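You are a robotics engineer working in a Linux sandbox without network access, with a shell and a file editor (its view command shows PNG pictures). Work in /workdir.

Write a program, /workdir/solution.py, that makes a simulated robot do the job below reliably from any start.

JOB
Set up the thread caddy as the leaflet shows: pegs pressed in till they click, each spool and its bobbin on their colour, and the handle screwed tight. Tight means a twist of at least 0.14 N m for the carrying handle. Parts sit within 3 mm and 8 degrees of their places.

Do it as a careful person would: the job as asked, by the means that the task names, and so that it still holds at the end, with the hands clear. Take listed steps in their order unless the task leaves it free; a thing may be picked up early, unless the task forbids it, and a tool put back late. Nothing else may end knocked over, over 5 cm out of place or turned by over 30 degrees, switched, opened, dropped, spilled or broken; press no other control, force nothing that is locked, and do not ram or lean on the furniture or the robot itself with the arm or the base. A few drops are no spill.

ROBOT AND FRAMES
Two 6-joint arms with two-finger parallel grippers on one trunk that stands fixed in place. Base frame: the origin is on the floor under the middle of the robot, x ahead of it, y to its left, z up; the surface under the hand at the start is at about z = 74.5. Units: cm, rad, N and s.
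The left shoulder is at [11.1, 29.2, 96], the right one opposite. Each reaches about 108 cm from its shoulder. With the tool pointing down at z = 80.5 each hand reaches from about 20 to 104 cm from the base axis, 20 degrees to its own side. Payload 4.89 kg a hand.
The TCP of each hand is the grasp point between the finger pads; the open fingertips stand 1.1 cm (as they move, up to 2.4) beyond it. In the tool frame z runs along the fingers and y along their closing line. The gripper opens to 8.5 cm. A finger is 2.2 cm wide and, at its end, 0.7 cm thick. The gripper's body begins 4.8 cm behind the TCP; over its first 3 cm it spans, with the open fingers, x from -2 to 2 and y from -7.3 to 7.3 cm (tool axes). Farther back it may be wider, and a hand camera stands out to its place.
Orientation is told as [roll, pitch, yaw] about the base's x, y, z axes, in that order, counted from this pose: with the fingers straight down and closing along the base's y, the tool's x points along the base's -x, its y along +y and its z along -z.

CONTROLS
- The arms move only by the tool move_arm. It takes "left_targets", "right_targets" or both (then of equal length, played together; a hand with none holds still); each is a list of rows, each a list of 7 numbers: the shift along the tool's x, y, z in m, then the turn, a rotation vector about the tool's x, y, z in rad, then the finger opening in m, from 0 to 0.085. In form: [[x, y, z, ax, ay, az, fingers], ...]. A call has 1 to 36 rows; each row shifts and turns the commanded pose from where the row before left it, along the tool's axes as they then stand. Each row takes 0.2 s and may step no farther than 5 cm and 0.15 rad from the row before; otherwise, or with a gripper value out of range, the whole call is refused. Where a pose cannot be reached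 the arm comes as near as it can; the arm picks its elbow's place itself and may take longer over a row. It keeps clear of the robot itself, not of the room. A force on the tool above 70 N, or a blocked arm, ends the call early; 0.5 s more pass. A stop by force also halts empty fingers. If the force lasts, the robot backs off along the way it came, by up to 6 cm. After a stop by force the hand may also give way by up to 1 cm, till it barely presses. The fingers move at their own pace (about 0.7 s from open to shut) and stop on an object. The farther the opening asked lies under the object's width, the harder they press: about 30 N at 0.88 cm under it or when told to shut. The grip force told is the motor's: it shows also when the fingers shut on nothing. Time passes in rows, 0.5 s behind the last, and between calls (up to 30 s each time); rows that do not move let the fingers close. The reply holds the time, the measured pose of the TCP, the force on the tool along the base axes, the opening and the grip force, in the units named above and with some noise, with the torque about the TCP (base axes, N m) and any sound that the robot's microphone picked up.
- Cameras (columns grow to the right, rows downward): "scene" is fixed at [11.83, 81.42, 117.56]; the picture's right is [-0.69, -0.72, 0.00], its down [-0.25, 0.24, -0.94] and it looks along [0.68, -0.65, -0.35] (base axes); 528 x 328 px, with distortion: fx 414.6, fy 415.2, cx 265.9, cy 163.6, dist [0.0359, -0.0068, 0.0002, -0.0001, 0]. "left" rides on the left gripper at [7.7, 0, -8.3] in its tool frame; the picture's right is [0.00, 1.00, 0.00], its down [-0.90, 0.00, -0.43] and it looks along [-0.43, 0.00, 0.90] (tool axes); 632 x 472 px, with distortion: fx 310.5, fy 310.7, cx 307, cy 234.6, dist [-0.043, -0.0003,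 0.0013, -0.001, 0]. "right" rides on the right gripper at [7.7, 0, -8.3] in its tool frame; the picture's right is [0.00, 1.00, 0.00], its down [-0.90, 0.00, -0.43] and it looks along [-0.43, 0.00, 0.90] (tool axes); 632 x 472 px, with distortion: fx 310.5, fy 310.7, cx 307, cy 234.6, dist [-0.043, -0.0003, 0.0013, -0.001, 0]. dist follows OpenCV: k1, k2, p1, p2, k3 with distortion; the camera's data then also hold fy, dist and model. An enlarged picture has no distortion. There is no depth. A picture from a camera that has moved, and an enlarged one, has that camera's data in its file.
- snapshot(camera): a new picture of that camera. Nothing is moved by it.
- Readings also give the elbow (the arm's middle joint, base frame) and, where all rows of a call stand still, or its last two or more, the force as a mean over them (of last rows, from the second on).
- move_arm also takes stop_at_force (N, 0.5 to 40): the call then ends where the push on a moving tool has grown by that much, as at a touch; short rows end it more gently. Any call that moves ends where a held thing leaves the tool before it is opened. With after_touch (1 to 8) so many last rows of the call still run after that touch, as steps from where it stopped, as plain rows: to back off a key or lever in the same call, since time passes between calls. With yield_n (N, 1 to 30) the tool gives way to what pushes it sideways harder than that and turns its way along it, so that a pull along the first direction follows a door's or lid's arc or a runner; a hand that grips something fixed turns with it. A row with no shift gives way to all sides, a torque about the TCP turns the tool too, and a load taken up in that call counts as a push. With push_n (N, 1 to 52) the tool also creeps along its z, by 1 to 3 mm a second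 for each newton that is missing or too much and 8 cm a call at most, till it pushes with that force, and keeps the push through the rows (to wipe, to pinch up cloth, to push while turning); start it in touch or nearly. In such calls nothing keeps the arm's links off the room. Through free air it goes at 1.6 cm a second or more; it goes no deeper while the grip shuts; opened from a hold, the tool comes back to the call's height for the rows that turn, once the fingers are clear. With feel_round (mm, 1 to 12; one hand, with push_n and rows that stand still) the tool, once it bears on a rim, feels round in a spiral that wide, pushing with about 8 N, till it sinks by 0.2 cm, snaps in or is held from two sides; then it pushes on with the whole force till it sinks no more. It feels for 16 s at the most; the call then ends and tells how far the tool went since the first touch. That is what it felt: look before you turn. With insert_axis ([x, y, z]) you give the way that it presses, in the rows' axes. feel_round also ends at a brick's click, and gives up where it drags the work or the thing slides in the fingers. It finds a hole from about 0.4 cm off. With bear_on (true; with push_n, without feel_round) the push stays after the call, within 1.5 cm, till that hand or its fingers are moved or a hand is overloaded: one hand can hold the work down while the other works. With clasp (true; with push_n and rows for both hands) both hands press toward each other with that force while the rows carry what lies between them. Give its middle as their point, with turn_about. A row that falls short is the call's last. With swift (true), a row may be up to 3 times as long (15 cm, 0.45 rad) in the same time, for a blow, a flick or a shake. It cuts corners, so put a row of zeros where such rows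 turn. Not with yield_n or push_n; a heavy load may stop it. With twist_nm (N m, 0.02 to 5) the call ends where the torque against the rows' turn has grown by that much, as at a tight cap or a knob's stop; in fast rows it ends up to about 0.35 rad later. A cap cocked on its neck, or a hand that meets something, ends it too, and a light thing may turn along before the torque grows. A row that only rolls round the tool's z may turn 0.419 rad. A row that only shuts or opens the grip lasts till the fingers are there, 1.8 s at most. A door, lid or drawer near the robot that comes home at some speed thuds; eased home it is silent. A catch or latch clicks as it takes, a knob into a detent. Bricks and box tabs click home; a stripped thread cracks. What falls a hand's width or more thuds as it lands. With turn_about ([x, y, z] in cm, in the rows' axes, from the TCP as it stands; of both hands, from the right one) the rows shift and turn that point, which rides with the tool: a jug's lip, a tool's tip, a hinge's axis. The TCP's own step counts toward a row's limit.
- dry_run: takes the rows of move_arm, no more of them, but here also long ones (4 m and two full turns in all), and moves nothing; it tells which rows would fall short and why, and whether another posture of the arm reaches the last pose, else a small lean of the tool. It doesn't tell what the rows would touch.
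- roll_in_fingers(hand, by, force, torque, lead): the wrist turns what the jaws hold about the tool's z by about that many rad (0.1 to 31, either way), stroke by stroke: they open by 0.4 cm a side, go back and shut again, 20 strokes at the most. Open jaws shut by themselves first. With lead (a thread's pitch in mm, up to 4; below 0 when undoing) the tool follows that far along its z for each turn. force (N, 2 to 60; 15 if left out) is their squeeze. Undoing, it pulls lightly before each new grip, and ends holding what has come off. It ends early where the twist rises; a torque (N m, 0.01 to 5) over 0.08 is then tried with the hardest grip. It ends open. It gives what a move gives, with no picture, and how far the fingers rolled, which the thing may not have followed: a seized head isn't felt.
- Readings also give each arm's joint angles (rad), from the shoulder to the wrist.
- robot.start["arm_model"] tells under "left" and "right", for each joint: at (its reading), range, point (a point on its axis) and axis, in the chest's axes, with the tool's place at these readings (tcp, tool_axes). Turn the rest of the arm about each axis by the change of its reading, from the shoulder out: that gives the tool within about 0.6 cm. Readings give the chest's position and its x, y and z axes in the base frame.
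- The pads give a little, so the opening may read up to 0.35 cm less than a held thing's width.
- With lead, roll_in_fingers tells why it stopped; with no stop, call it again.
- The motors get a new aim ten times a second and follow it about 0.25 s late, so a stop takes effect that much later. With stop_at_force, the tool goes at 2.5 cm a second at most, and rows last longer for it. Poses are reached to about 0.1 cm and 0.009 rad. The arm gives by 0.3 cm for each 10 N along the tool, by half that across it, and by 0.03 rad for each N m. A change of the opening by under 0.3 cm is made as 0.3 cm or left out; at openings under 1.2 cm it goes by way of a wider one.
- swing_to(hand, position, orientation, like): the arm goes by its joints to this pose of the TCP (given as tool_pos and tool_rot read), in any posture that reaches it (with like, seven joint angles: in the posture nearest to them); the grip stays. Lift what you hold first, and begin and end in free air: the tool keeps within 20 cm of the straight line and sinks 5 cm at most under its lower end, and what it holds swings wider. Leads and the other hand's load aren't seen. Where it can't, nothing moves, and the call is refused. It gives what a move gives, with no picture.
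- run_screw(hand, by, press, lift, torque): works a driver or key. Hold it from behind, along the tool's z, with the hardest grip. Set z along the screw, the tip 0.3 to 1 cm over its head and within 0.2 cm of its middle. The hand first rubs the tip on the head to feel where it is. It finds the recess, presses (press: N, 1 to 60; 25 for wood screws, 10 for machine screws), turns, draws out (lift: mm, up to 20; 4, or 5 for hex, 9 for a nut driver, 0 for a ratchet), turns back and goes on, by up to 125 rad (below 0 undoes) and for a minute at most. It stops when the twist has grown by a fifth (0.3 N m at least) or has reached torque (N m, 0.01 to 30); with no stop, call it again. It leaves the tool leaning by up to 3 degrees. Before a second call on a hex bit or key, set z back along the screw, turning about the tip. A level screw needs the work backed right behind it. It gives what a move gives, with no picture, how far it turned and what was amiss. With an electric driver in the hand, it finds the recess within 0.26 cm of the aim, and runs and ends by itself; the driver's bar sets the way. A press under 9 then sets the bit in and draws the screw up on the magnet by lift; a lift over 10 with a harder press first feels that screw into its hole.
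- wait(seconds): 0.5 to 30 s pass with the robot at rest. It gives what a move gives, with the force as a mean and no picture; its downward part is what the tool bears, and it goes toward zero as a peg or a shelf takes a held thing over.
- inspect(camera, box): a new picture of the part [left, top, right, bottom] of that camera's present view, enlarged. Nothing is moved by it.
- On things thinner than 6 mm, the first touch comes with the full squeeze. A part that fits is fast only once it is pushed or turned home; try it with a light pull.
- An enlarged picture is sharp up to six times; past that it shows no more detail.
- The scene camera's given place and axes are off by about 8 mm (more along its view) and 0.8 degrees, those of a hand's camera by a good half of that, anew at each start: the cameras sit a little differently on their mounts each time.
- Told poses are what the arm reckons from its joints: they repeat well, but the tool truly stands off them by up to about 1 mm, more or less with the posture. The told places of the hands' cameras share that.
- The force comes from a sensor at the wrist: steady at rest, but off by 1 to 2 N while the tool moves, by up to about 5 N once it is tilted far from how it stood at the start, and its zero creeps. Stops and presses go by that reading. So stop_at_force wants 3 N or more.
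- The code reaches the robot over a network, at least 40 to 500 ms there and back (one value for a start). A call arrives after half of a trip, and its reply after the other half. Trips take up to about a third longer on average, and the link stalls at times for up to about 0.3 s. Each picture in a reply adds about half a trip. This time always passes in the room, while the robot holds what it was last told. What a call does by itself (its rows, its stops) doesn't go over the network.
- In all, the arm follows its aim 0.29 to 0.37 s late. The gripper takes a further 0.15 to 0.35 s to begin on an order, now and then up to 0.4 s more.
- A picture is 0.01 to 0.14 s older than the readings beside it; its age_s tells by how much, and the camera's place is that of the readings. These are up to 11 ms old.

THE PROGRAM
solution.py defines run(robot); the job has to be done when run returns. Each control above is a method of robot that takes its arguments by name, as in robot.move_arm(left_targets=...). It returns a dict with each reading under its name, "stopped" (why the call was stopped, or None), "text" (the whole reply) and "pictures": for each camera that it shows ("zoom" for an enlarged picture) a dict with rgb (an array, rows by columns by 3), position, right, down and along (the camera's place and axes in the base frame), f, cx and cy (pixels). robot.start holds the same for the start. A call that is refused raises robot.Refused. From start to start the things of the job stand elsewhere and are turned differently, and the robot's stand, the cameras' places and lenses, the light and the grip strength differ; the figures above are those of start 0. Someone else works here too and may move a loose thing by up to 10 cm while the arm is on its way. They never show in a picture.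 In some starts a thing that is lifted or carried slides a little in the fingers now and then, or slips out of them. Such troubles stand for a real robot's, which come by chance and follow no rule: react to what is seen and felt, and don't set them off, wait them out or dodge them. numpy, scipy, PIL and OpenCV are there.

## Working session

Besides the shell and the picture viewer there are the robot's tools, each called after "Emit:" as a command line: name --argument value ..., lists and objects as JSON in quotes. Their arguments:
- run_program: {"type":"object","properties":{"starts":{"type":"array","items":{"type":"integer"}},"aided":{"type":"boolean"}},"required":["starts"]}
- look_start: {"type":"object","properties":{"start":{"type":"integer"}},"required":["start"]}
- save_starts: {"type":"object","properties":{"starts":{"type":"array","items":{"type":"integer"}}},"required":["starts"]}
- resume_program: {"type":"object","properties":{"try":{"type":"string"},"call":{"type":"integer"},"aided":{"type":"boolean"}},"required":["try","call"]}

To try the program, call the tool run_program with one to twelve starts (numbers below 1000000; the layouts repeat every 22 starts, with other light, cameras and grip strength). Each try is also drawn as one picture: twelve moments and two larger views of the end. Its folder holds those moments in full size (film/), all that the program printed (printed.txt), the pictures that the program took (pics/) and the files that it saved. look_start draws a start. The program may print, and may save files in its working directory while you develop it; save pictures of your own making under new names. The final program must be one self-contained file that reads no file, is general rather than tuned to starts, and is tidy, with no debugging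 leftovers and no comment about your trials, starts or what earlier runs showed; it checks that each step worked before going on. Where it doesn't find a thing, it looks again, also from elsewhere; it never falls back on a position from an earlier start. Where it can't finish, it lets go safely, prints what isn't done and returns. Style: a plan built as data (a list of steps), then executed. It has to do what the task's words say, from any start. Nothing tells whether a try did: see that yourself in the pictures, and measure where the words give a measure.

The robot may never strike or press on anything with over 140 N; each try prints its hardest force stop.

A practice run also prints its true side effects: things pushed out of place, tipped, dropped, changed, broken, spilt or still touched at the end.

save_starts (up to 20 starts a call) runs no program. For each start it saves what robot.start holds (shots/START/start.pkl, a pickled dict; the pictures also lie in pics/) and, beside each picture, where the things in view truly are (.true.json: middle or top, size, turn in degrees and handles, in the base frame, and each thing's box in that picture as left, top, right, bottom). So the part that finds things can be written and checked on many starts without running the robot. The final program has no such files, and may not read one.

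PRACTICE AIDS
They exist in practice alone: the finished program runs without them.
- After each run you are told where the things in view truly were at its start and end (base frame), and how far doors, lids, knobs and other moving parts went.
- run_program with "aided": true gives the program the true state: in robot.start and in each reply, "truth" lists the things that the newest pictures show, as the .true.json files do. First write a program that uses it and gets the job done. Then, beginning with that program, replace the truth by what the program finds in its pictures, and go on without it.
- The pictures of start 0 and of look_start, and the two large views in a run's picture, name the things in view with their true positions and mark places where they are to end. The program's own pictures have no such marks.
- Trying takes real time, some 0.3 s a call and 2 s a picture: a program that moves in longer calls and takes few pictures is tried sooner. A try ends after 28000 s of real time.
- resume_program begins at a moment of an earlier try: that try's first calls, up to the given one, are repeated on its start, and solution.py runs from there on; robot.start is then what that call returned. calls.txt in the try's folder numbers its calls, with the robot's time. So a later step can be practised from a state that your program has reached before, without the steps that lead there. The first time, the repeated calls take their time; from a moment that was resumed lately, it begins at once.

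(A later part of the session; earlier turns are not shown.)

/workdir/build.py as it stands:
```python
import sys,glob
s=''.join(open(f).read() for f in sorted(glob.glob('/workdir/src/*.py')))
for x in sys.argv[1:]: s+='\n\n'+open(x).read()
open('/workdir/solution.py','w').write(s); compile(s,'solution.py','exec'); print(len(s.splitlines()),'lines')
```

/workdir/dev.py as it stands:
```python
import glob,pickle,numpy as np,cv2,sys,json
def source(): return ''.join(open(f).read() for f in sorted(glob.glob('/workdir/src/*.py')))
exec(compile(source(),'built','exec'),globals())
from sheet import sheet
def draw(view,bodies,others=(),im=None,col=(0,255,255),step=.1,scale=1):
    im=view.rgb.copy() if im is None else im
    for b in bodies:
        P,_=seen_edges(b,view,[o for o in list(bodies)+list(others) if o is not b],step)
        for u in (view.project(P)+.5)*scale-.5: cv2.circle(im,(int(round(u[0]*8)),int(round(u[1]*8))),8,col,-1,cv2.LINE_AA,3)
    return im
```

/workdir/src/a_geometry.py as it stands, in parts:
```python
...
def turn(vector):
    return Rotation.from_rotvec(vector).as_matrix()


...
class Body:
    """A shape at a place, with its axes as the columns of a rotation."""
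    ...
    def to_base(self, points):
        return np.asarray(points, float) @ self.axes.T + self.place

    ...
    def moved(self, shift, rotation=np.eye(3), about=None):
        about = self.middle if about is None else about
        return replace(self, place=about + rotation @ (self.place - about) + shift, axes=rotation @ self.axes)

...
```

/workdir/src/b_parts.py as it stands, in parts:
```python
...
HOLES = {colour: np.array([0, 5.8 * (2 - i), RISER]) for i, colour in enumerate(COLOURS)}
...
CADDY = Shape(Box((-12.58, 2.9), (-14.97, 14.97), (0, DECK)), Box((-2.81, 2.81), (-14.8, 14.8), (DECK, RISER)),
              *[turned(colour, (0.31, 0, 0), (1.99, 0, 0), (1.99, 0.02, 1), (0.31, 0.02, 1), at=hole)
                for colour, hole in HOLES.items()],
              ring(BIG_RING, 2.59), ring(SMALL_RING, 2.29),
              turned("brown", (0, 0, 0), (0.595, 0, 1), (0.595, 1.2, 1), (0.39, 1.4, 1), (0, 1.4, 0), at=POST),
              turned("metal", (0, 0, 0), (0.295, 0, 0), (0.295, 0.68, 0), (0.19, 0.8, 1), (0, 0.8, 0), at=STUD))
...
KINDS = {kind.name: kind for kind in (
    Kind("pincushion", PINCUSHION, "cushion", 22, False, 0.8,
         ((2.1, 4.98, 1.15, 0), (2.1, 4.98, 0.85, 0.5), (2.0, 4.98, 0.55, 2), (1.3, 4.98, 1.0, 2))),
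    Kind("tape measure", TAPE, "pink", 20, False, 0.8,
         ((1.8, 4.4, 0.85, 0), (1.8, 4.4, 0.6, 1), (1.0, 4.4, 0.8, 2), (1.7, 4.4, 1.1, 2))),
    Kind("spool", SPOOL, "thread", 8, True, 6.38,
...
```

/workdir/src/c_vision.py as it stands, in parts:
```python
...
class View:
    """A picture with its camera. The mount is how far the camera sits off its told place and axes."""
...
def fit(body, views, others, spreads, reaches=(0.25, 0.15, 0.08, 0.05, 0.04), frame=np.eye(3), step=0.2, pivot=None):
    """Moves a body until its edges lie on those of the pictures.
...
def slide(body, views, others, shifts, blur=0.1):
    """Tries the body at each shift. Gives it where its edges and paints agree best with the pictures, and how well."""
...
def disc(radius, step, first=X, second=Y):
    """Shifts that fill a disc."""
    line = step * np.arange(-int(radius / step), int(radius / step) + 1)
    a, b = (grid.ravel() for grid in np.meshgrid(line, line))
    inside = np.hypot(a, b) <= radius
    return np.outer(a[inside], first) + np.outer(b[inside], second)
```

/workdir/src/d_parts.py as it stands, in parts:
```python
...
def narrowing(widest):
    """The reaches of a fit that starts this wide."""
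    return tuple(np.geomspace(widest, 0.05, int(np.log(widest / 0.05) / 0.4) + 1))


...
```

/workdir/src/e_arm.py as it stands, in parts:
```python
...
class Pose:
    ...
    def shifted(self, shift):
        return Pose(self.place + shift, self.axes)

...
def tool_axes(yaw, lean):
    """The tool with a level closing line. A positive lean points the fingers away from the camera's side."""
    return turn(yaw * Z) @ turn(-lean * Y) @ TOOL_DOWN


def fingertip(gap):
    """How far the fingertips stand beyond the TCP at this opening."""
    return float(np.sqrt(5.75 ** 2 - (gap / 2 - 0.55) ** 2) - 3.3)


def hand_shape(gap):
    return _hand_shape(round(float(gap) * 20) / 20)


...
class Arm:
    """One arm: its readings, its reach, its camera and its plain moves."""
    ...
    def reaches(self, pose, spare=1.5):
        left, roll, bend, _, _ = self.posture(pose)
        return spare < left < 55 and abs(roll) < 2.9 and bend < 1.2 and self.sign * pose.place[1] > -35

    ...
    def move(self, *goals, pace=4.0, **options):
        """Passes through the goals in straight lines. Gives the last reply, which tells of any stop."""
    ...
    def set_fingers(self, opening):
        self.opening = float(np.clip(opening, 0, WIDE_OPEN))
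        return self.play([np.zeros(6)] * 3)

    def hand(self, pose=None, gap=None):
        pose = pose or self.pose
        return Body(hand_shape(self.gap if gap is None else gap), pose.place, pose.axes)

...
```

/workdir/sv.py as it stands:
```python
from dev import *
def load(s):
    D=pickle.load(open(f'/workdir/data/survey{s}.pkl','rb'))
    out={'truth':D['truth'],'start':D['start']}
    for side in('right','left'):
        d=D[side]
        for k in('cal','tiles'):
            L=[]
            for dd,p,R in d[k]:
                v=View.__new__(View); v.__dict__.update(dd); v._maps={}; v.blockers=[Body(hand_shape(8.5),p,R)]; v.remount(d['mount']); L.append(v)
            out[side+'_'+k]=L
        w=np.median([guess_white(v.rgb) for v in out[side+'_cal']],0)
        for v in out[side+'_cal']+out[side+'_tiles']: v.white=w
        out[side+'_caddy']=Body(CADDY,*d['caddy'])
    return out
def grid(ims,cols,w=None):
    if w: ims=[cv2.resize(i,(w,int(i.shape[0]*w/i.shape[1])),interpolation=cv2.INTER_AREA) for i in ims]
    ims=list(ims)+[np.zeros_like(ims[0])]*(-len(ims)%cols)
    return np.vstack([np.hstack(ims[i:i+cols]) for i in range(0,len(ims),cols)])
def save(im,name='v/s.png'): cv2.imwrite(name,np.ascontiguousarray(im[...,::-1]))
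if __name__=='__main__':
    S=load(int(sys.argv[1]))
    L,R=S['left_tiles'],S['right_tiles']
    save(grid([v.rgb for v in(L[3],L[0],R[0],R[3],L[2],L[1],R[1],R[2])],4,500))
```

View /workdir/runs/016_start22/film.png

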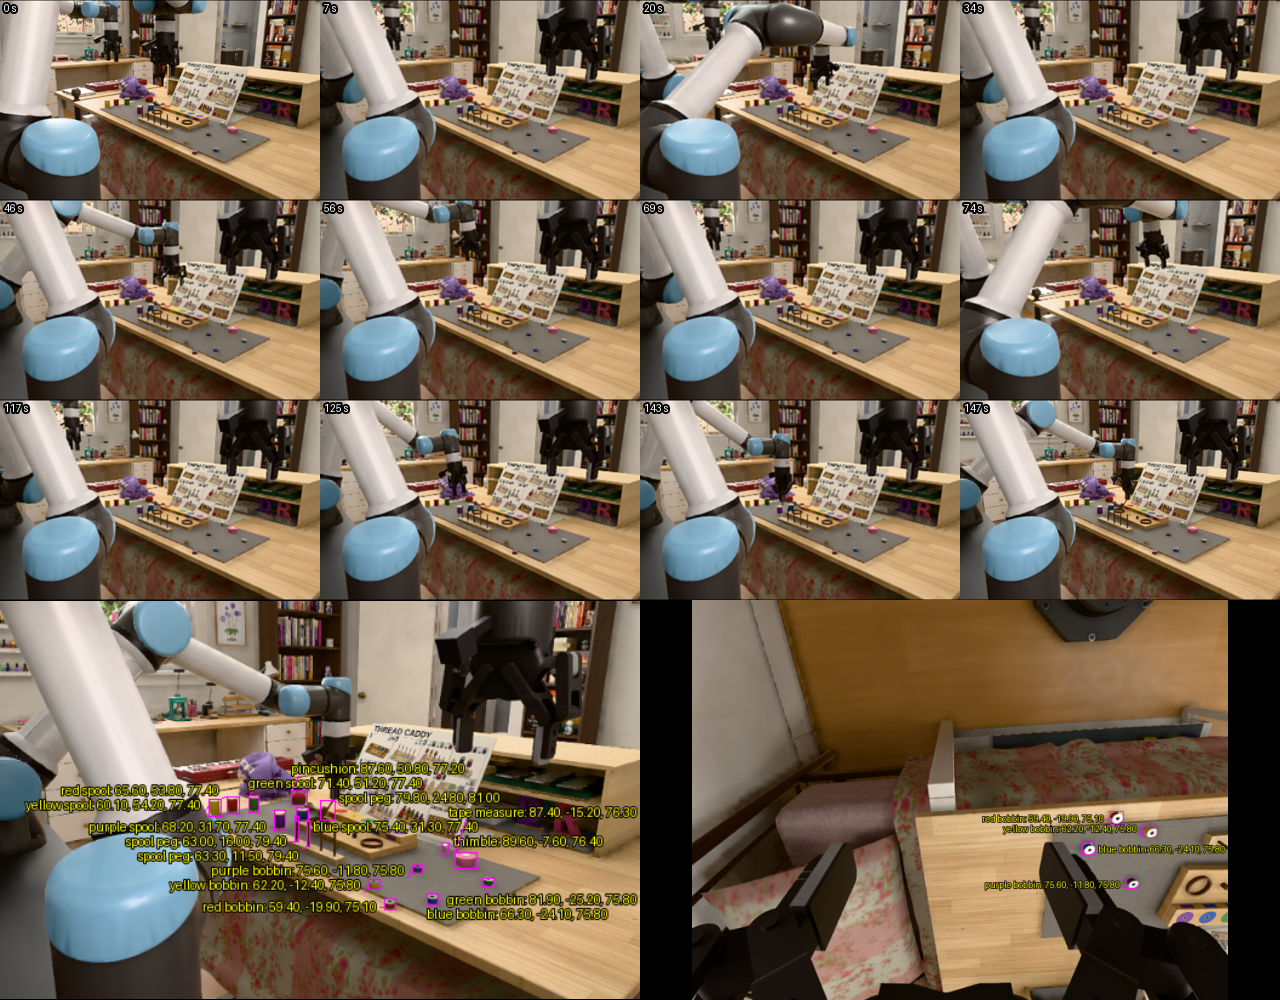

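```bash
cd /workdir && export OMP_NUM_THREADS=1 OPENBLAS_NUM_THREADS=1 && cat > case.py <<'E'
from sv import *
np.set_printoptions(precision=2,suppress=True,linewidth=200)
def mk(b): return None if b is None else Body(globals()[b[0]],b[1],b[2],b[3])
def case(path):
    D=pickle.load(open(glob.glob(path)[0],'rb')); V=[]
    for d in D['views']:
        v=View.__new__(View); v.__dict__.update(d); v.rgb=cv2.imdecode(d['rgb'],1); v._maps={}; v.blockers=[Body(hand_shape(v.hand[2]),v.hand[0],v.hand[1])]; V.append(v)
    D['views']=V; D['body']=mk(D['body']); D['others']=[mk(o) for o in D['others']]
    return D
E
cat > t3.py <<'E'
from case import *
D=case('runs/016_start22/*load.pkl'); v=D['views'][0]; c=[o for o in D['others'] if o.shape is CADDY][0]; h=D['body']
c2,s=slide(c,[v],[],disc(3,.15)); c2,s=fit(c2,[v],[],(.5,.5,.001,1e-4,1e-4,.05),narrowing(.6)); print(c2.place-c.place,c2.yaw-c.yaw,s, v.hand[0], c.to_base(HOLES['red']))
ims=[draw(v,[c,h]),draw(v,[c2])]
best=[]
R=v.hand[1]
for t in np.arange(-.8,.81,.1):
    b=h.moved(np.zeros(3),turn(t*R[:,1]),v.hand[0]+1.3*R[:,2]); b,sc=slide(b,[v],[],np.outer(np.arange(-4,1,.1),b.axis),.06); best.append((round(sc,2),round(t,1),b.middle,b))
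for x in sorted(best,key=lambda x:-x[0])[:4]: print(x[:3])
ims.append(draw(v,[max(best,key=lambda x:x[0])[3]]))
save(grid(ims,3))
E
python t3.py
```

```text
[1.31 0.24 0.  ] -0.09630952682613146 0.8442489504814148 [81.53 24.57 85.24] [81.61 24.66 79.03]
(0.46, np.float64(0.4), array([80.16, 24.82, 80.78]))
(0.45, np.float64(0.3), array([80.51, 24.76, 80.76]))
(0.45, np.float64(0.5), array([80.82, 24.7 , 82.69]))
(0.45, np.float64(0.6), array([79.63, 24.91, 81.21]))
```

View /workdir/v/s.png

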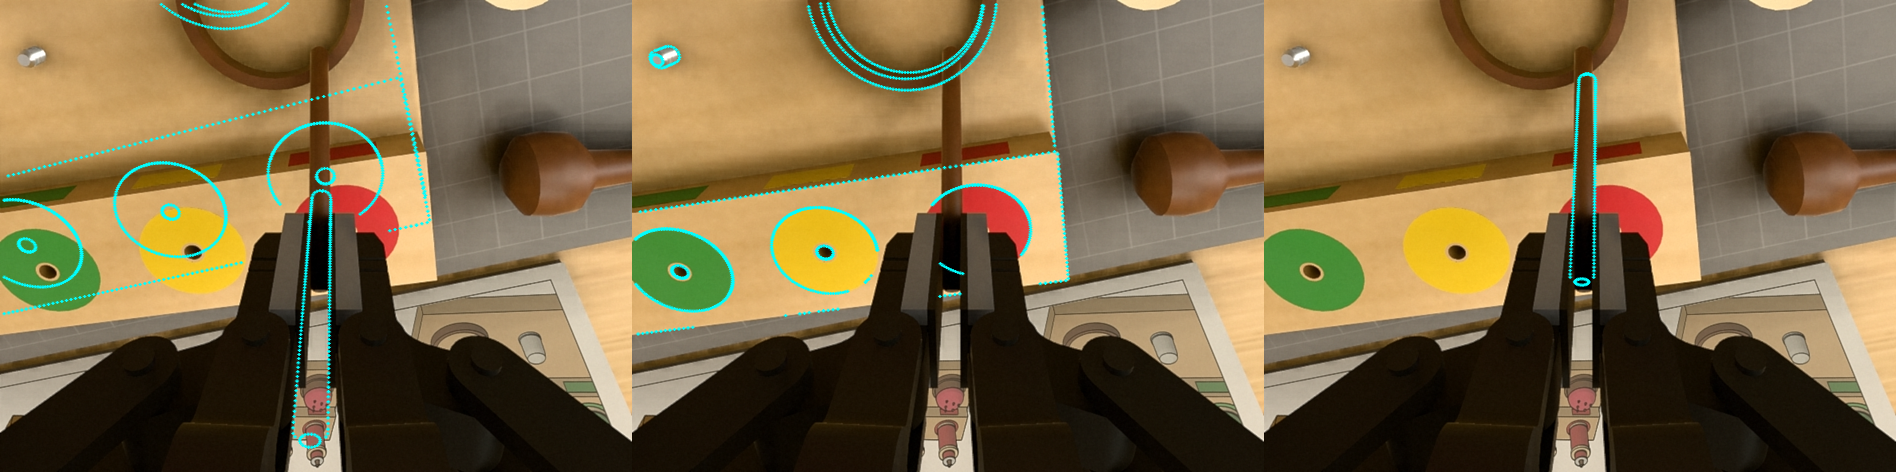

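```bash
cd /workdir
cat > x_slip.py <<'E'
np.set_printoptions(precision=1,suppress=True,linewidth=150)
def run(robot):
    arms={s:Arm(robot,s) for s in('left','right')}
    for a in arms.values(): a.move(a.park)
    T=robot.start['truth']; out=[]
    things=[t for t in T if 'peg' in t['name']]+[t for t in T if t['name'].endswith('spool') and t['tilt']==0][:3]+[t for t in T if 'bobbin' in t['name'] and t['tilt']==0][:2]
    cur=None
    for n,t in enumerate(things):
        c=np.array(t['centre']); a=arms['left' if c[1]>0 else 'right']; k=KINDS[[x for x in('peg','spool','bobbin') if x in t['name']][0]]
        if cur and cur is not a: cur.move(cur.park)
        cur=a; h,w,reach,_=k.grips[0]
        R=tool_axes(.8*a.sign*-1 if k.name=='peg' else 0,0); P=Pose(c+Z*(h-k.shape.height/2-reach+fingertip(w)),R)
        if not a.reaches(P.shifted(12*Z)): continue
        def where():
            tr=[x for x in robot.snapshot(camera=a.side)['truth'] if x['name']==t['name']]
            if not tr: return None,None
            x=min(tr,key=lambda x:np.linalg.norm(x['centre']-a.pose.place)); return np.array(x['centre']),x['tilt']
        a.opening=w+2; a.move(Pose(np.r_[a.pose.place[:2],max(95,a.pose.place[2])],a.pose.axes),P.shifted(14*Z),P.shifted(7*Z)); c2,_=where()
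        s=t['name'][-6:]
        if c2 is None or np.linalg.norm(c2-c)>.3: out.append(f'{s} MOVED {c2-c if c2 is not None else None}'); continue
        a.move(P,pace=1); c2,_=where()
        if c2 is None or np.linalg.norm(c2-c)>.3: out.append(f'{s} MOVED late {c2-c if c2 is not None else None}'); a.move(P.shifted(12*Z)); continue
        a.set_fingers(w-.9); ref=(c-a.pose.place)@a.pose.axes; last=ref
        for j,g in enumerate((P.shifted(12*Z),P.shifted(12*Z+[-12,0,0]),P.shifted(12*Z))):
            r=a.move(g,pace=2 if j==0 else 4); p,tl=where(); off=None if p is None else (p-a.pose.place)@a.pose.axes
            if r['stopped'] or off is None or np.linalg.norm(off-last)>.15:
                s+=f" [{j} {None if off is None else off-ref} t{tl} gap{a.gap} z{a.pose.place[2]-P.place[2]:.0f} {(r['stopped'] or '')[:90]}]"; last=off if off is not None else last
            if r['stopped']: break
        if not r['stopped']:
            a.move(P.shifted((last-ref)[2]*Z+2*Z)); a.move(P.shifted((last-ref)[2]*Z),pace=.3,stop_at_force=5)
        a.set_fingers(w+2); a.move(a.pose.shifted(10*Z)); out.append(s)
    print(' | '.join(out))
E
python build.py x_slip.py
```

```text
1694 lines
```

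Emit:
run_program --starts '[22,26,27,28,29,30,31,32]' --aided true

```text
start 22: the program ran to its end; ended at 183 s after 123 calls; force stops 0; side effects: none; picture: runs/017_start22/film.png
truly, at the start (base frame, cm): red spool middle [65.6, 53.8, 77.4], turned -105.0 degrees; red bobbin middle [59.4, -19.9, 75.1], turned -117.0 degrees; yellow spool middle [60.0, 54.2, 77.4], turned 124.0 degrees; yellow bobbin middle [62.2, -12.4, 75.8], turned 118.0 degrees; green spool middle [71.4, 51.2, 77.4], turned 126.0 degrees; green bobbin middle [81.9, -25.2, 75.8], turned -22.0 degrees; blue spool middle [75.4, 31.3, 77.4], turned -14.0 degrees; blue bobbin middle [66.3, -24.1, 75.8], turned -115.0 degrees; purple spool middle [68.2, 31.7, 77.4], turned 20.0 degrees; purple bobbin middle [75.6, -11.8, 75.8], turned 33.0 degrees; pincushion middle [87.6, 50.8, 77.2], turned 143.0 degrees; thimble middle [89.6, -7.6, 76.4], turned -127.0 degrees; tape measure middle [87.4, -15.2, 76.3], turned 137.0 degrees; spool peg middle [62.6, 20.5, 79.4], turned -85.0 degrees; spool peg middle [63.0, 16.0, 79.4], turned -85.0 degrees; spool peg middle [63.3, 11.5, 79.4], turned -85.0 degrees
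truly, at the end (base frame, cm): red spool middle [65.5, 53.8, 77.4], turned -114.0 degrees; red bobbin middle [59.3, -19.9, 75.1], turned -113.0 degrees; yellow spool middle [60.1, 54.2, 77.4], turned 123.0 degrees; yellow bobbin middle [62.1, -12.4, 75.8], turned 113.0 degrees; green spool middle [71.5, 51.2, 77.4], turned 114.0 degrees; green bobbin middle [81.9, -25.2, 75.8], turned -22.0 degrees; blue spool middle [75.4, 31.3, 77.4], turned -14.0 degrees; blue bobbin middle [66.3, -24.1, 75.8], turned -115.0 degrees; purple spool middle [68.2, 31.7, 77.4], turned 20.0 degrees; purple bobbin middle [75.6, -11.8, 75.8], turned 33.0 degrees; pincushion middle [87.6, 50.8, 77.2], turned 143.0 degrees; thimble middle [89.6, -7.6, 76.4], turned -127.0 degrees; tape measure middle [87.4, -15.2, 76.3], turned 137.0 degrees; spool peg middle [62.6, 20.5, 79.4], turned -87.0 degrees; spool peg middle [63.0, 16.0, 79.4], turned -91.0 degrees; spool peg middle [63.1, 11.3, 79.4], turned -90.0 degrees
ol peg | ol peg [0 [0.1 0.  3.5] t1 gap0.56 z12 ] | ol peg |  spool [0 [ 0.2  0.  -0.1] t1 gap3.01 z12 ] |  spool |  spool | bobbin | bobbin

start 26: the program ran to its end; ended at 146 s after 110 calls; force stops 0; side effects: none; picture: runs/017_start26/film.png
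truly, at the start (base frame, cm): red spool middle [46.7, 29.8, 77.4], turned -174.0 degrees; red bobbin middle [56.5, 0.4, 75.8], turned 26.0 degrees; yellow spool middle [50.0, 40.4, 77.4], turned -89.0 degrees; yellow bobbin middle [53.6, -17.0, 75.6], turned -24.0 degrees; green spool middle [46.4, 23.0, 77.4], turned -147.0 degrees; green bobbin middle [60.7, -26.2, 75.8], turned -12.0 degrees; blue spool middle [58.8, 36.7, 77.4], turned -9.0 degrees; blue bobbin middle [65.0, -18.9, 75.8], turned -2.0 degrees; purple spool middle [53.7, 54.0, 77.4], turned -156.0 degrees; purple bobbin middle [76.1, 20.7, 75.8], turned -156.0 degrees; pincushion middle [67.2, 55.8, 77.2], turned 42.0 degrees; thimble middle [68.0, -1.5, 76.4], turned -56.0 degrees; tape measure middle [77.9, -8.7, 76.3], turned 70.0 degrees; spool peg middle [49.8, 24.3, 79.4], turned -77.0 degrees; spool peg middle [50.8, 19.9, 79.4], turned -77.0 degrees; spool peg middle [51.8, 15.5, 79.4], turned -77.0 degrees
truly, at the end (base frame, cm): red spool middle [46.7, 29.9, 77.4], turned -174.0 degrees; red bobbin middle [56.6, 0.5, 75.8], turned 23.0 degrees; yellow spool middle [50.0, 40.5, 77.4], turned -88.0 degrees; yellow bobbin middle [53.6, -17.0, 75.6], turned -22.0 degrees; green spool middle [46.0, 23.0, 77.4], turned -146.0 degrees; green bobbin middle [60.7, -26.2, 75.8], turned -12.0 degrees; blue spool middle [58.8, 36.7, 77.4], turned -9.0 degrees; blue bobbin middle [65.0, -18.9, 75.8], turned -3.0 degrees; purple spool middle [53.7, 54.0, 77.4], turned -156.0 degrees; pincushion middle [67.2, 55.8, 77.2], turned 42.0 degrees; thimble middle [68.0, -1.5, 76.4], turned -56.0 degrees; tape measure middle [77.9, -8.7, 76.3], turned 70.0 degrees; spool peg middle [49.5, 23.9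, 79.4], turned -92.0 degrees; spool peg middle [50.8, 19.9, 79.4], turned -89.0 degrees; spool peg middle [51.8, 15.5, 79.4], turned -77.0 degrees; spool peg middle [52.8, 11.1, 79.4], turned -77.0 degrees
ol peg | ol peg | ol peg |  spool |  spool |  spool MOVED [-0.4  0.   0. ] | bobbin | bobbin

start 27: the program ran to its end; ended at 226 s after 125 calls; force stops 0; side effects: none; picture: runs/017_start27/film.png
truly, at the start (base frame, cm): red spool middle [55.0, 21.6, 77.4], turned 167.0 degrees; red bobbin middle [42.6, -34.0, 75.8], turned -92.0 degrees; yellow spool middle [59.2, 39.6, 76.7], turned 78.0 degrees; yellow bobbin middle [44.2, -15.6, 75.8], turned -164.0 degrees; green spool middle [55.7, 12.2, 77.4], turned -132.0 degrees; green bobbin middle [51.3, -37.2, 75.8], turned 88.0 degrees; blue spool middle [62.1, 10.0, 77.4], turned -68.0 degrees; blue bobbin middle [37.8, -42.4, 75.8], turned 110.0 degrees; purple spool middle [66.4, 23.1, 77.4], turned -82.0 degrees; purple bobbin middle [63.6, -29.6, 75.8], turned 179.0 degrees; pincushion middle [78.0, 19.4, 77.2], turned 63.0 degrees; thimble middle [67.8, -32.5, 76.4], turned -122.0 degrees; tape measure middle [59.9, -47.3, 76.3], turned -75.0 degrees; spool peg middle [52.4, 2.5, 79.4], turned -104.0 degrees; spool peg middle [51.3, -1.9, 79.4], turned -104.0 degrees; spool peg middle [50.3, -6.3, 79.4], turned -104.0 degrees
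truly, at the end (base frame, cm): red spool middle [55.0, 21.6, 77.4], turned 166.0 degrees; red bobbin middle [42.5, -34.0, 75.8], turned -92.0 degrees; yellow spool middle [59.2, 39.6, 76.7], turned 78.0 degrees; yellow bobbin middle [44.1, -15.7, 75.8], turned -156.0 degrees; green spool middle [55.6, 12.2, 77.4], turned -132.0 degrees; green bobbin middle [51.3, -37.2, 75.8], turned 88.0 degrees; blue spool middle [62.1, 10.0, 77.4], turned -68.0 degrees; blue bobbin middle [37.8, -42.4, 75.8], turned 110.0 degrees; purple spool middle [66.4, 23.1, 77.4], turned -82.0 degrees; purple bobbin middle [63.6, -29.6, 75.8], turned 179.0 degrees; pincushion middle [78.0, 19.4, 77.2], turned 63.0 degrees; thimble middle [67.8, -32.5, 76.4], turned -122.0 degrees; tape measure middle [59.9, -47.3, 76.3], turned -75.0 degrees; spool peg middle [52.5, 2.5, 79.4], turned -103.0 degrees; spool peg middle [51.4, -1.9, 79.4], turned -104.0 degrees; spool peg middle [50.3, -6.3, 79.4], turned -105.0 degrees
ol peg | ol peg | ol peg |  spool |  spool |  spool [1 [ 0.1  0.2 -0.1] t0 gap3.19 z12 ] | bobbin | bobbin [0 [ 0.2 -0.1 -0.1] t1 gap1.93 z12 ]

start 28: the program ran to its end; ended at 181 s after 124 calls; force stops 0; side effects: none; picture: runs/017_start28/film.png
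truly, at the start (base frame, cm): red spool middle [55.5, 5.6, 77.4], turned -88.0 degrees; red bobbin middle [47.0, -32.0, 75.8], turned -18.0 degrees; yellow spool middle [63.5, 20.0, 77.4], turned -137.0 degrees; yellow bobbin middle [40.8, -40.8, 75.8], turned -23.0 degrees; green spool middle [57.0, 19.9, 77.4], turned 92.0 degrees; green bobbin middle [35.6, -52.5, 75.8], turned -51.0 degrees; blue spool middle [63.4, 5.3, 77.4], turned -27.0 degrees; blue bobbin middle [41.1, -35.7, 75.8], turned 136.0 degrees; purple spool middle [52.6, -1.3, 77.4], turned 11.0 degrees; purple bobbin middle [71.3, -32.8, 75.8], turned -119.0 degrees; pincushion middle [81.6, 2.3, 77.2], turned 24.0 degrees; thimble middle [68.7, -47.7, 76.4], turned -52.0 degrees; tape measure middle [60.7, -51.8, 76.3], turned -74.0 degrees; spool peg middle [51.4, -8.0, 79.4], turned -105.0 degrees; spool peg middle [50.2, -12.3, 79.4], turned -105.0 degrees; spool peg middle [49.1, -16.7, 79.4], turned -105.0 degrees
truly, at the end (base frame, cm): red spool middle [55.5, 5.6, 77.4], turned -88.0 degrees; red bobbin middle [47.0, -32.0, 75.8], turned -22.0 degrees; yellow spool middle [63.5, 20.1, 77.4], turned -137.0 degrees; yellow bobbin middle [40.9, -40.8, 75.8], turned -23.0 degrees; green spool middle [57.0, 19.9, 77.4], turned 91.0 degrees; green bobbin middle [35.6, -52.5, 75.8], turned -51.0 degrees; blue spool middle [63.4, 5.3, 77.4], turned -27.0 degrees; blue bobbin middle [41.2, -35.7, 75.8], turned 136.0 degrees; purple spool middle [52.7, -1.3, 77.4], turned 11.0 degrees; pincushion middle [81.6, 2.3, 77.2], turned 24.0 degrees; thimble middle [68.7, -47.7, 76.4], turned -52.0 degrees; tape measure middle [60.7, -51.8, 76.3], turned -74.0 degrees; spool peg middle [51.4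, -8.0, 79.4], turned -107.0 degrees; spool peg middle [50.2, -12.3, 79.4], turned -105.0 degrees; spool peg middle [48.9, -16.3, 79.4], turned -105.0 degrees; spool peg middle [47.9, -21.0, 79.4], turned -105.0 degrees
ol peg [2 [ 0.1 -0.  -0.1] t0 gap0.6 z12 ] | ol peg | ol peg |  spool |  spool |  spool [1 [-0.1  0.1 -0.1] t0 gap3.2 z12 ] | bobbin | bobbin

start 29: the program ran to its end; ended at 163 s after 124 calls; force stops 0; side effects: none; picture: runs/017_start29/film.png
truly, at the start (base frame, cm): red spool middle [82.2, 24.6, 77.4], turned -17.0 degrees; red bobbin middle [57.1, -28.4, 75.8], turned 176.0 degrees; yellow spool middle [62.9, 4.7, 77.4], turned 158.0 degrees; yellow bobbin middle [60.3, -40.8, 75.8], turned 63.0 degrees; green spool middle [69.4, 14.8, 77.4], turned 140.0 degrees; green bobbin middle [62.2, -26.1, 75.8], turned 142.0 degrees; blue spool middle [68.2, 2.1, 77.4], turned -55.0 degrees; blue bobbin middle [51.0, -30.6, 75.5], turned 95.0 degrees; purple spool middle [70.1, 27.1, 77.4], turned 16.0 degrees; purple bobbin middle [75.7, -39.8, 75.8], turned 136.0 degrees; pincushion middle [96.2, 8.1, 77.1], turned -137.0 degrees; thimble middle [60.9, -34.2, 76.4], turned -130.0 degrees; tape measure middle [78.5, -48.8, 76.3], turned -178.0 degrees; spool peg middle [63.9, -2.7, 79.4], turned -104.0 degrees; spool peg middle [62.8, -7.1, 79.4], turned -104.0 degrees; spool peg middle [61.8, -11.4, 79.4], turned -104.0 degrees
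truly, at the end (base frame, cm): red spool middle [82.2, 24.7, 77.4], turned -22.0 degrees; red bobbin middle [57.1, -28.4, 75.8], turned 176.0 degrees; yellow spool middle [62.9, 4.8, 77.4], turned 157.0 degrees; yellow bobbin middle [60.3, -40.7, 75.8], turned 68.0 degrees; green spool middle [69.3, 14.9, 77.4], turned 140.0 degrees; green bobbin middle [62.2, -26.1, 75.8], turned 142.0 degrees; blue spool middle [68.2, 2.1, 77.4], turned -55.0 degrees; blue bobbin middle [51.0, -30.6, 75.5], turned 95.0 degrees; purple spool middle [70.1, 27.1, 77.4], turned 16.0 degrees; purple bobbin middle [75.7, -39.8, 75.8], turned 136.0 degrees; pincushion middle [96.2, 8.1, 77.1], turned -137.0 degrees; thimble middle [60.9, -34.2, 76.4], turned -130.0 degrees; tape measure middle [78.5, -48.8, 76.3], turned -178.0 degrees; spool peg middle [63.9, -2.7, 79.4], turned -104.0 degrees; spool peg middle [62.8, -7.1, 79.4], turned -103.0 degrees; spool peg middle [61.8, -11.4, 79.4], turned -103.0 degrees
ol peg | ol peg | ol peg |  spool [2 [0.  0.2 0. ] t0 gap2.96 z12 ] |  spool [0 [ 0.   0.2 -0.1] t1 gap2.96 z12 ] |  spool | bobbin | bobbin

start 30: the program ran to its end; ended at 168 s after 115 calls; force stops 0; side effects: none; picture: runs/017_start30/film.png
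truly, at the start (base frame, cm): red spool middle [52.6, 9.6, 77.4], turned -46.0 degrees; red bobbin middle [58.5, -38.2, 75.8], turned 179.0 degrees; yellow spool middle [73.2, 23.8, 77.4], turned -111.0 degrees; yellow bobbin middle [46.5, -19.0, 75.8], turned -151.0 degrees; green spool middle [66.6, 11.2, 77.4], turned -24.0 degrees; green bobbin middle [45.1, -25.3, 75.8], turned 153.0 degrees; blue spool middle [77.8, 30.8, 77.4], turned -133.0 degrees; blue bobbin middle [50.5, -27.4, 75.8], turned -102.0 degrees; purple spool middle [60.6, 38.7, 76.0], turned -8.0 degrees; purple bobbin middle [55.1, -30.8, 75.8], turned 20.0 degrees; pincushion middle [87.4, 12.6, 77.0], turned -21.0 degrees; thimble middle [69.9, -32.2, 76.4], turned -32.0 degrees; tape measure middle [70.6, -44.0, 76.3], turned 98.0 degrees; spool peg middle [55.0, 1.3, 79.4], turned -102.0 degrees; spool peg middle [54.1, -3.1, 79.4], turned -102.0 degrees; spool peg middle [53.2, -7.5, 79.4], turned -102.0 degrees
truly, at the end (base frame, cm): red spool middle [52.6, 9.7, 77.4], turned -46.0 degrees; red bobbin middle [58.5, -38.2, 75.8], turned 178.0 degrees; yellow spool middle [73.2, 23.8, 77.4], turned -113.0 degrees; yellow bobbin middle [46.5, -19.0, 75.8], turned -153.0 degrees; green spool middle [72.2, 6.9, 77.4], turned -24.0 degrees; green bobbin middle [45.1, -25.3, 75.8], turned 153.0 degrees; blue spool middle [77.8, 30.8, 77.4], turned -133.0 degrees; blue bobbin middle [50.5, -27.4, 75.8], turned -102.0 degrees; purple spool middle [60.6, 38.7, 76.0], turned -8.0 degrees; purple bobbin middle [55.1, -30.8, 75.8], turned 20.0 degrees; pincushion middle [87.4, 12.6, 77.0], turned -21.0 degrees; thimble middle [69.9, -32.2, 76.4], turned -32.0 degrees; tape measure middle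 [70.6, -44.0, 76.3], turned 98.0 degrees; spool peg middle [54.8, 1.3, 79.5], turned -87.0 degrees; spool peg middle [54.0, -3.4, 79.4], turned -94.0 degrees; spool peg middle [53.2, -7.5, 79.4], turned -99.0 degrees
ol peg | ol peg | ol peg |  spool [0 [-0.1  0.1 -0.1] t0 gap3.2 z12 ] |  spool |  spool MOVED late [ 5.6 -4.3  0. ] | bobbin | bobbin

start 31: the program ran to its end; ended at 171 s after 123 calls; force stops 0; side effects: none; picture: runs/017_start31/film.png
truly, at the start (base frame, cm): red spool middle [74.0, 35.5, 77.4], turned 111.0 degrees; red bobbin middle [80.8, -31.2, 75.8], turned 150.0 degrees; yellow spool middle [61.2, 51.0, 77.4], turned -63.0 degrees; yellow bobbin middle [76.0, -33.2, 75.8], turned 104.0 degrees; green spool middle [53.7, 43.3, 77.4], turned 140.0 degrees; green bobbin middle [65.1, -11.3, 75.1], turned 92.0 degrees; blue spool middle [69.7, 43.0, 77.4], turned -130.0 degrees; blue bobbin middle [89.9, -17.6, 75.8], turned -86.0 degrees; purple spool middle [61.4, 11.4, 77.4], turned -118.0 degrees; purple bobbin middle [90.0, -9.7, 75.8], turned -64.0 degrees; pincushion middle [80.1, 46.0, 77.2], turned 106.0 degrees; thimble middle [88.2, -5.4, 76.4], turned 100.0 degrees; tape measure middle [97.2, -15.3, 76.3], turned 110.0 degrees; spool peg middle [64.8, 17.5, 79.4], turned -77.0 degrees; spool peg middle [65.8, 13.1, 79.4], turned -77.0 degrees; spool peg middle [66.8, 8.7, 79.4], turned -77.0 degrees
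truly, at the end (base frame, cm): red spool middle [74.0, 35.4, 77.4], turned 112.0 degrees; red bobbin middle [80.8, -31.2, 75.8], turned 151.0 degrees; yellow spool middle [61.2, 50.9, 77.4], turned -67.0 degrees; yellow bobbin middle [76.0, -33.2, 75.8], turned 105.0 degrees; green spool middle [53.7, 43.3, 77.4], turned 140.0 degrees; green bobbin middle [65.1, -11.3, 75.1], turned 92.0 degrees; blue spool middle [69.7, 43.0, 77.4], turned -130.0 degrees; blue bobbin middle [89.9, -17.6, 75.8], turned -86.0 degrees; purple spool middle [61.4, 11.4, 77.4], turned -118.0 degrees; purple bobbin middle [90.0, -9.7, 75.8], turned -64.0 degrees; pincushion middle [80.1, 46.0, 77.2], turned 106.0 degrees; thimble middle [88.2, -5.4, 76.4], turned 100.0 degrees; tape measure middle [97.2, -15.3, 76.3], turned 110.0 degrees; spool peg middle [64.8, 17.4, 79.4], turned -77.0 degrees; spool peg middle [65.8, 13.1, 79.4], turned -77.0 degrees; spool peg middle [66.8, 8.7, 79.4], turned -77.0 degrees
ol peg | ol peg | ol peg |  spool |  spool [0 [-0.  -0.1 -0.1] t0 gap2.96 z12 ] |  spool | bobbin | bobbin

start 32: the program ran to its end; ended at 158 s after 113 calls; force stops 0; side effects: none; picture: runs/017_start32/film.png
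truly, at the start (base frame, cm): red spool middle [54.4, 29.2, 77.4], turned 108.0 degrees; red bobbin middle [75.8, -18.2, 75.8], turned 60.0 degrees; yellow spool middle [50.7, 21.8, 77.4], turned 18.0 degrees; yellow bobbin middle [58.9, -19.6, 75.8], turned -148.0 degrees; green spool middle [56.4, 44.0, 77.4], turned 85.0 degrees; green bobbin middle [77.0, -29.6, 75.8], turned 115.0 degrees; blue spool middle [46.5, 33.1, 77.4], turned 77.0 degrees; blue bobbin middle [61.1, 6.7, 75.8], turned -171.0 degrees; purple spool middle [64.0, 43.8, 77.4], turned 83.0 degrees; purple bobbin middle [67.2, -6.9, 75.8], turned -93.0 degrees; pincushion middle [75.2, 40.1, 77.2], turned 4.0 degrees; thimble middle [80.5, -5.0, 76.4], turned 124.0 degrees; tape measure middle [87.5, -21.6, 76.3], turned -14.0 degrees; spool peg middle [54.5, 17.6, 79.4], turned -77.0 degrees; spool peg middle [55.5, 13.2, 79.4], turned -77.0 degrees; spool peg middle [56.5, 8.8, 79.4], turned -77.0 degrees
truly, at the end (base frame, cm): red spool middle [54.2, 29.3, 77.4], turned 113.0 degrees; red bobbin middle [85.3, -16.3, 75.8], turned 56.0 degrees; yellow spool middle [50.7, 21.9, 77.4], turned 22.0 degrees; yellow bobbin middle [58.9, -19.6, 75.8], turned -149.0 degrees; green spool middle [56.5, 44.0, 77.4], turned 85.0 degrees; green bobbin middle [77.0, -29.6, 75.8], turned 115.0 degrees; blue spool middle [46.5, 33.1, 77.4], turned 77.0 degrees; blue bobbin middle [61.1, 6.7, 75.8], turned -171.0 degrees; purple bobbin middle [67.2, -6.9, 75.8], turned -93.0 degrees; pincushion middle [75.2, 40.1, 77.2], turned 4.0 degrees; thimble middle [80.5, -5.0, 76.4], turned 124.0 degrees; tape measure middle [87.5, -21.6, 76.3], turned -14.0 degrees; spool peg middle [54.5, 17.6, 79.4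], turned -77.0 degrees; spool peg middle [56.5, 8.8, 79.4], turned -77.0 degrees; spool peg middle [57.5, 4.4, 79.4], turned -77.0 degrees; spool peg middle [58.6, 0.0, 79.4], turned -77.0 degrees
ol peg | ol peg | ol peg |  spool [0 [ 0.2 -0.  -0.1] t0 gap2.96 z12 ] |  spool |  spool [0 [-0.1 -0.1 -0. ] t0 gap3.15 z12 ] | bobbin MOVED late [9.5 1.9 0. ] | bobbin
```

```bash
cd /workdir && wc -l src/*.py && ls
```

```text
  228 src/a_geometry.py
   82 src/b_parts.py
  230 src/c_vision.py
   47 src/d_finding.py
  103 src/d_ground.py
  144 src/d_parts.py
  186 src/e_arm.py
   94 src/f_scene.py
  213 src/g_planning.py
  314 src/h_worker.py
   19 src/z_plan.py
 1660 total
build.py
cal1.py
cal_left.pkl
cal_right.pkl
case.py
cstat.py
data
dbg.py
dev.py
hfit.py
hg.py
hshape.py
lib0.py
meas.py
montage.py
montage2.py
ov.py
pics
runs
sh.py
shapefit.py
shapefit2.py
shapefit3.py
shapefit4.py
sheet.py
shots
sj.py
solution.py
src
start0
sv.py
sweep.py
t1.py
t2.py
t3.py
tf.py
tg.py
tp.py
tr.py
tr2.py
v
x_common.py
x_handle.py
x_log.py
x_peg.py
x_pos.py
x_slip.py
x_survey.py
```

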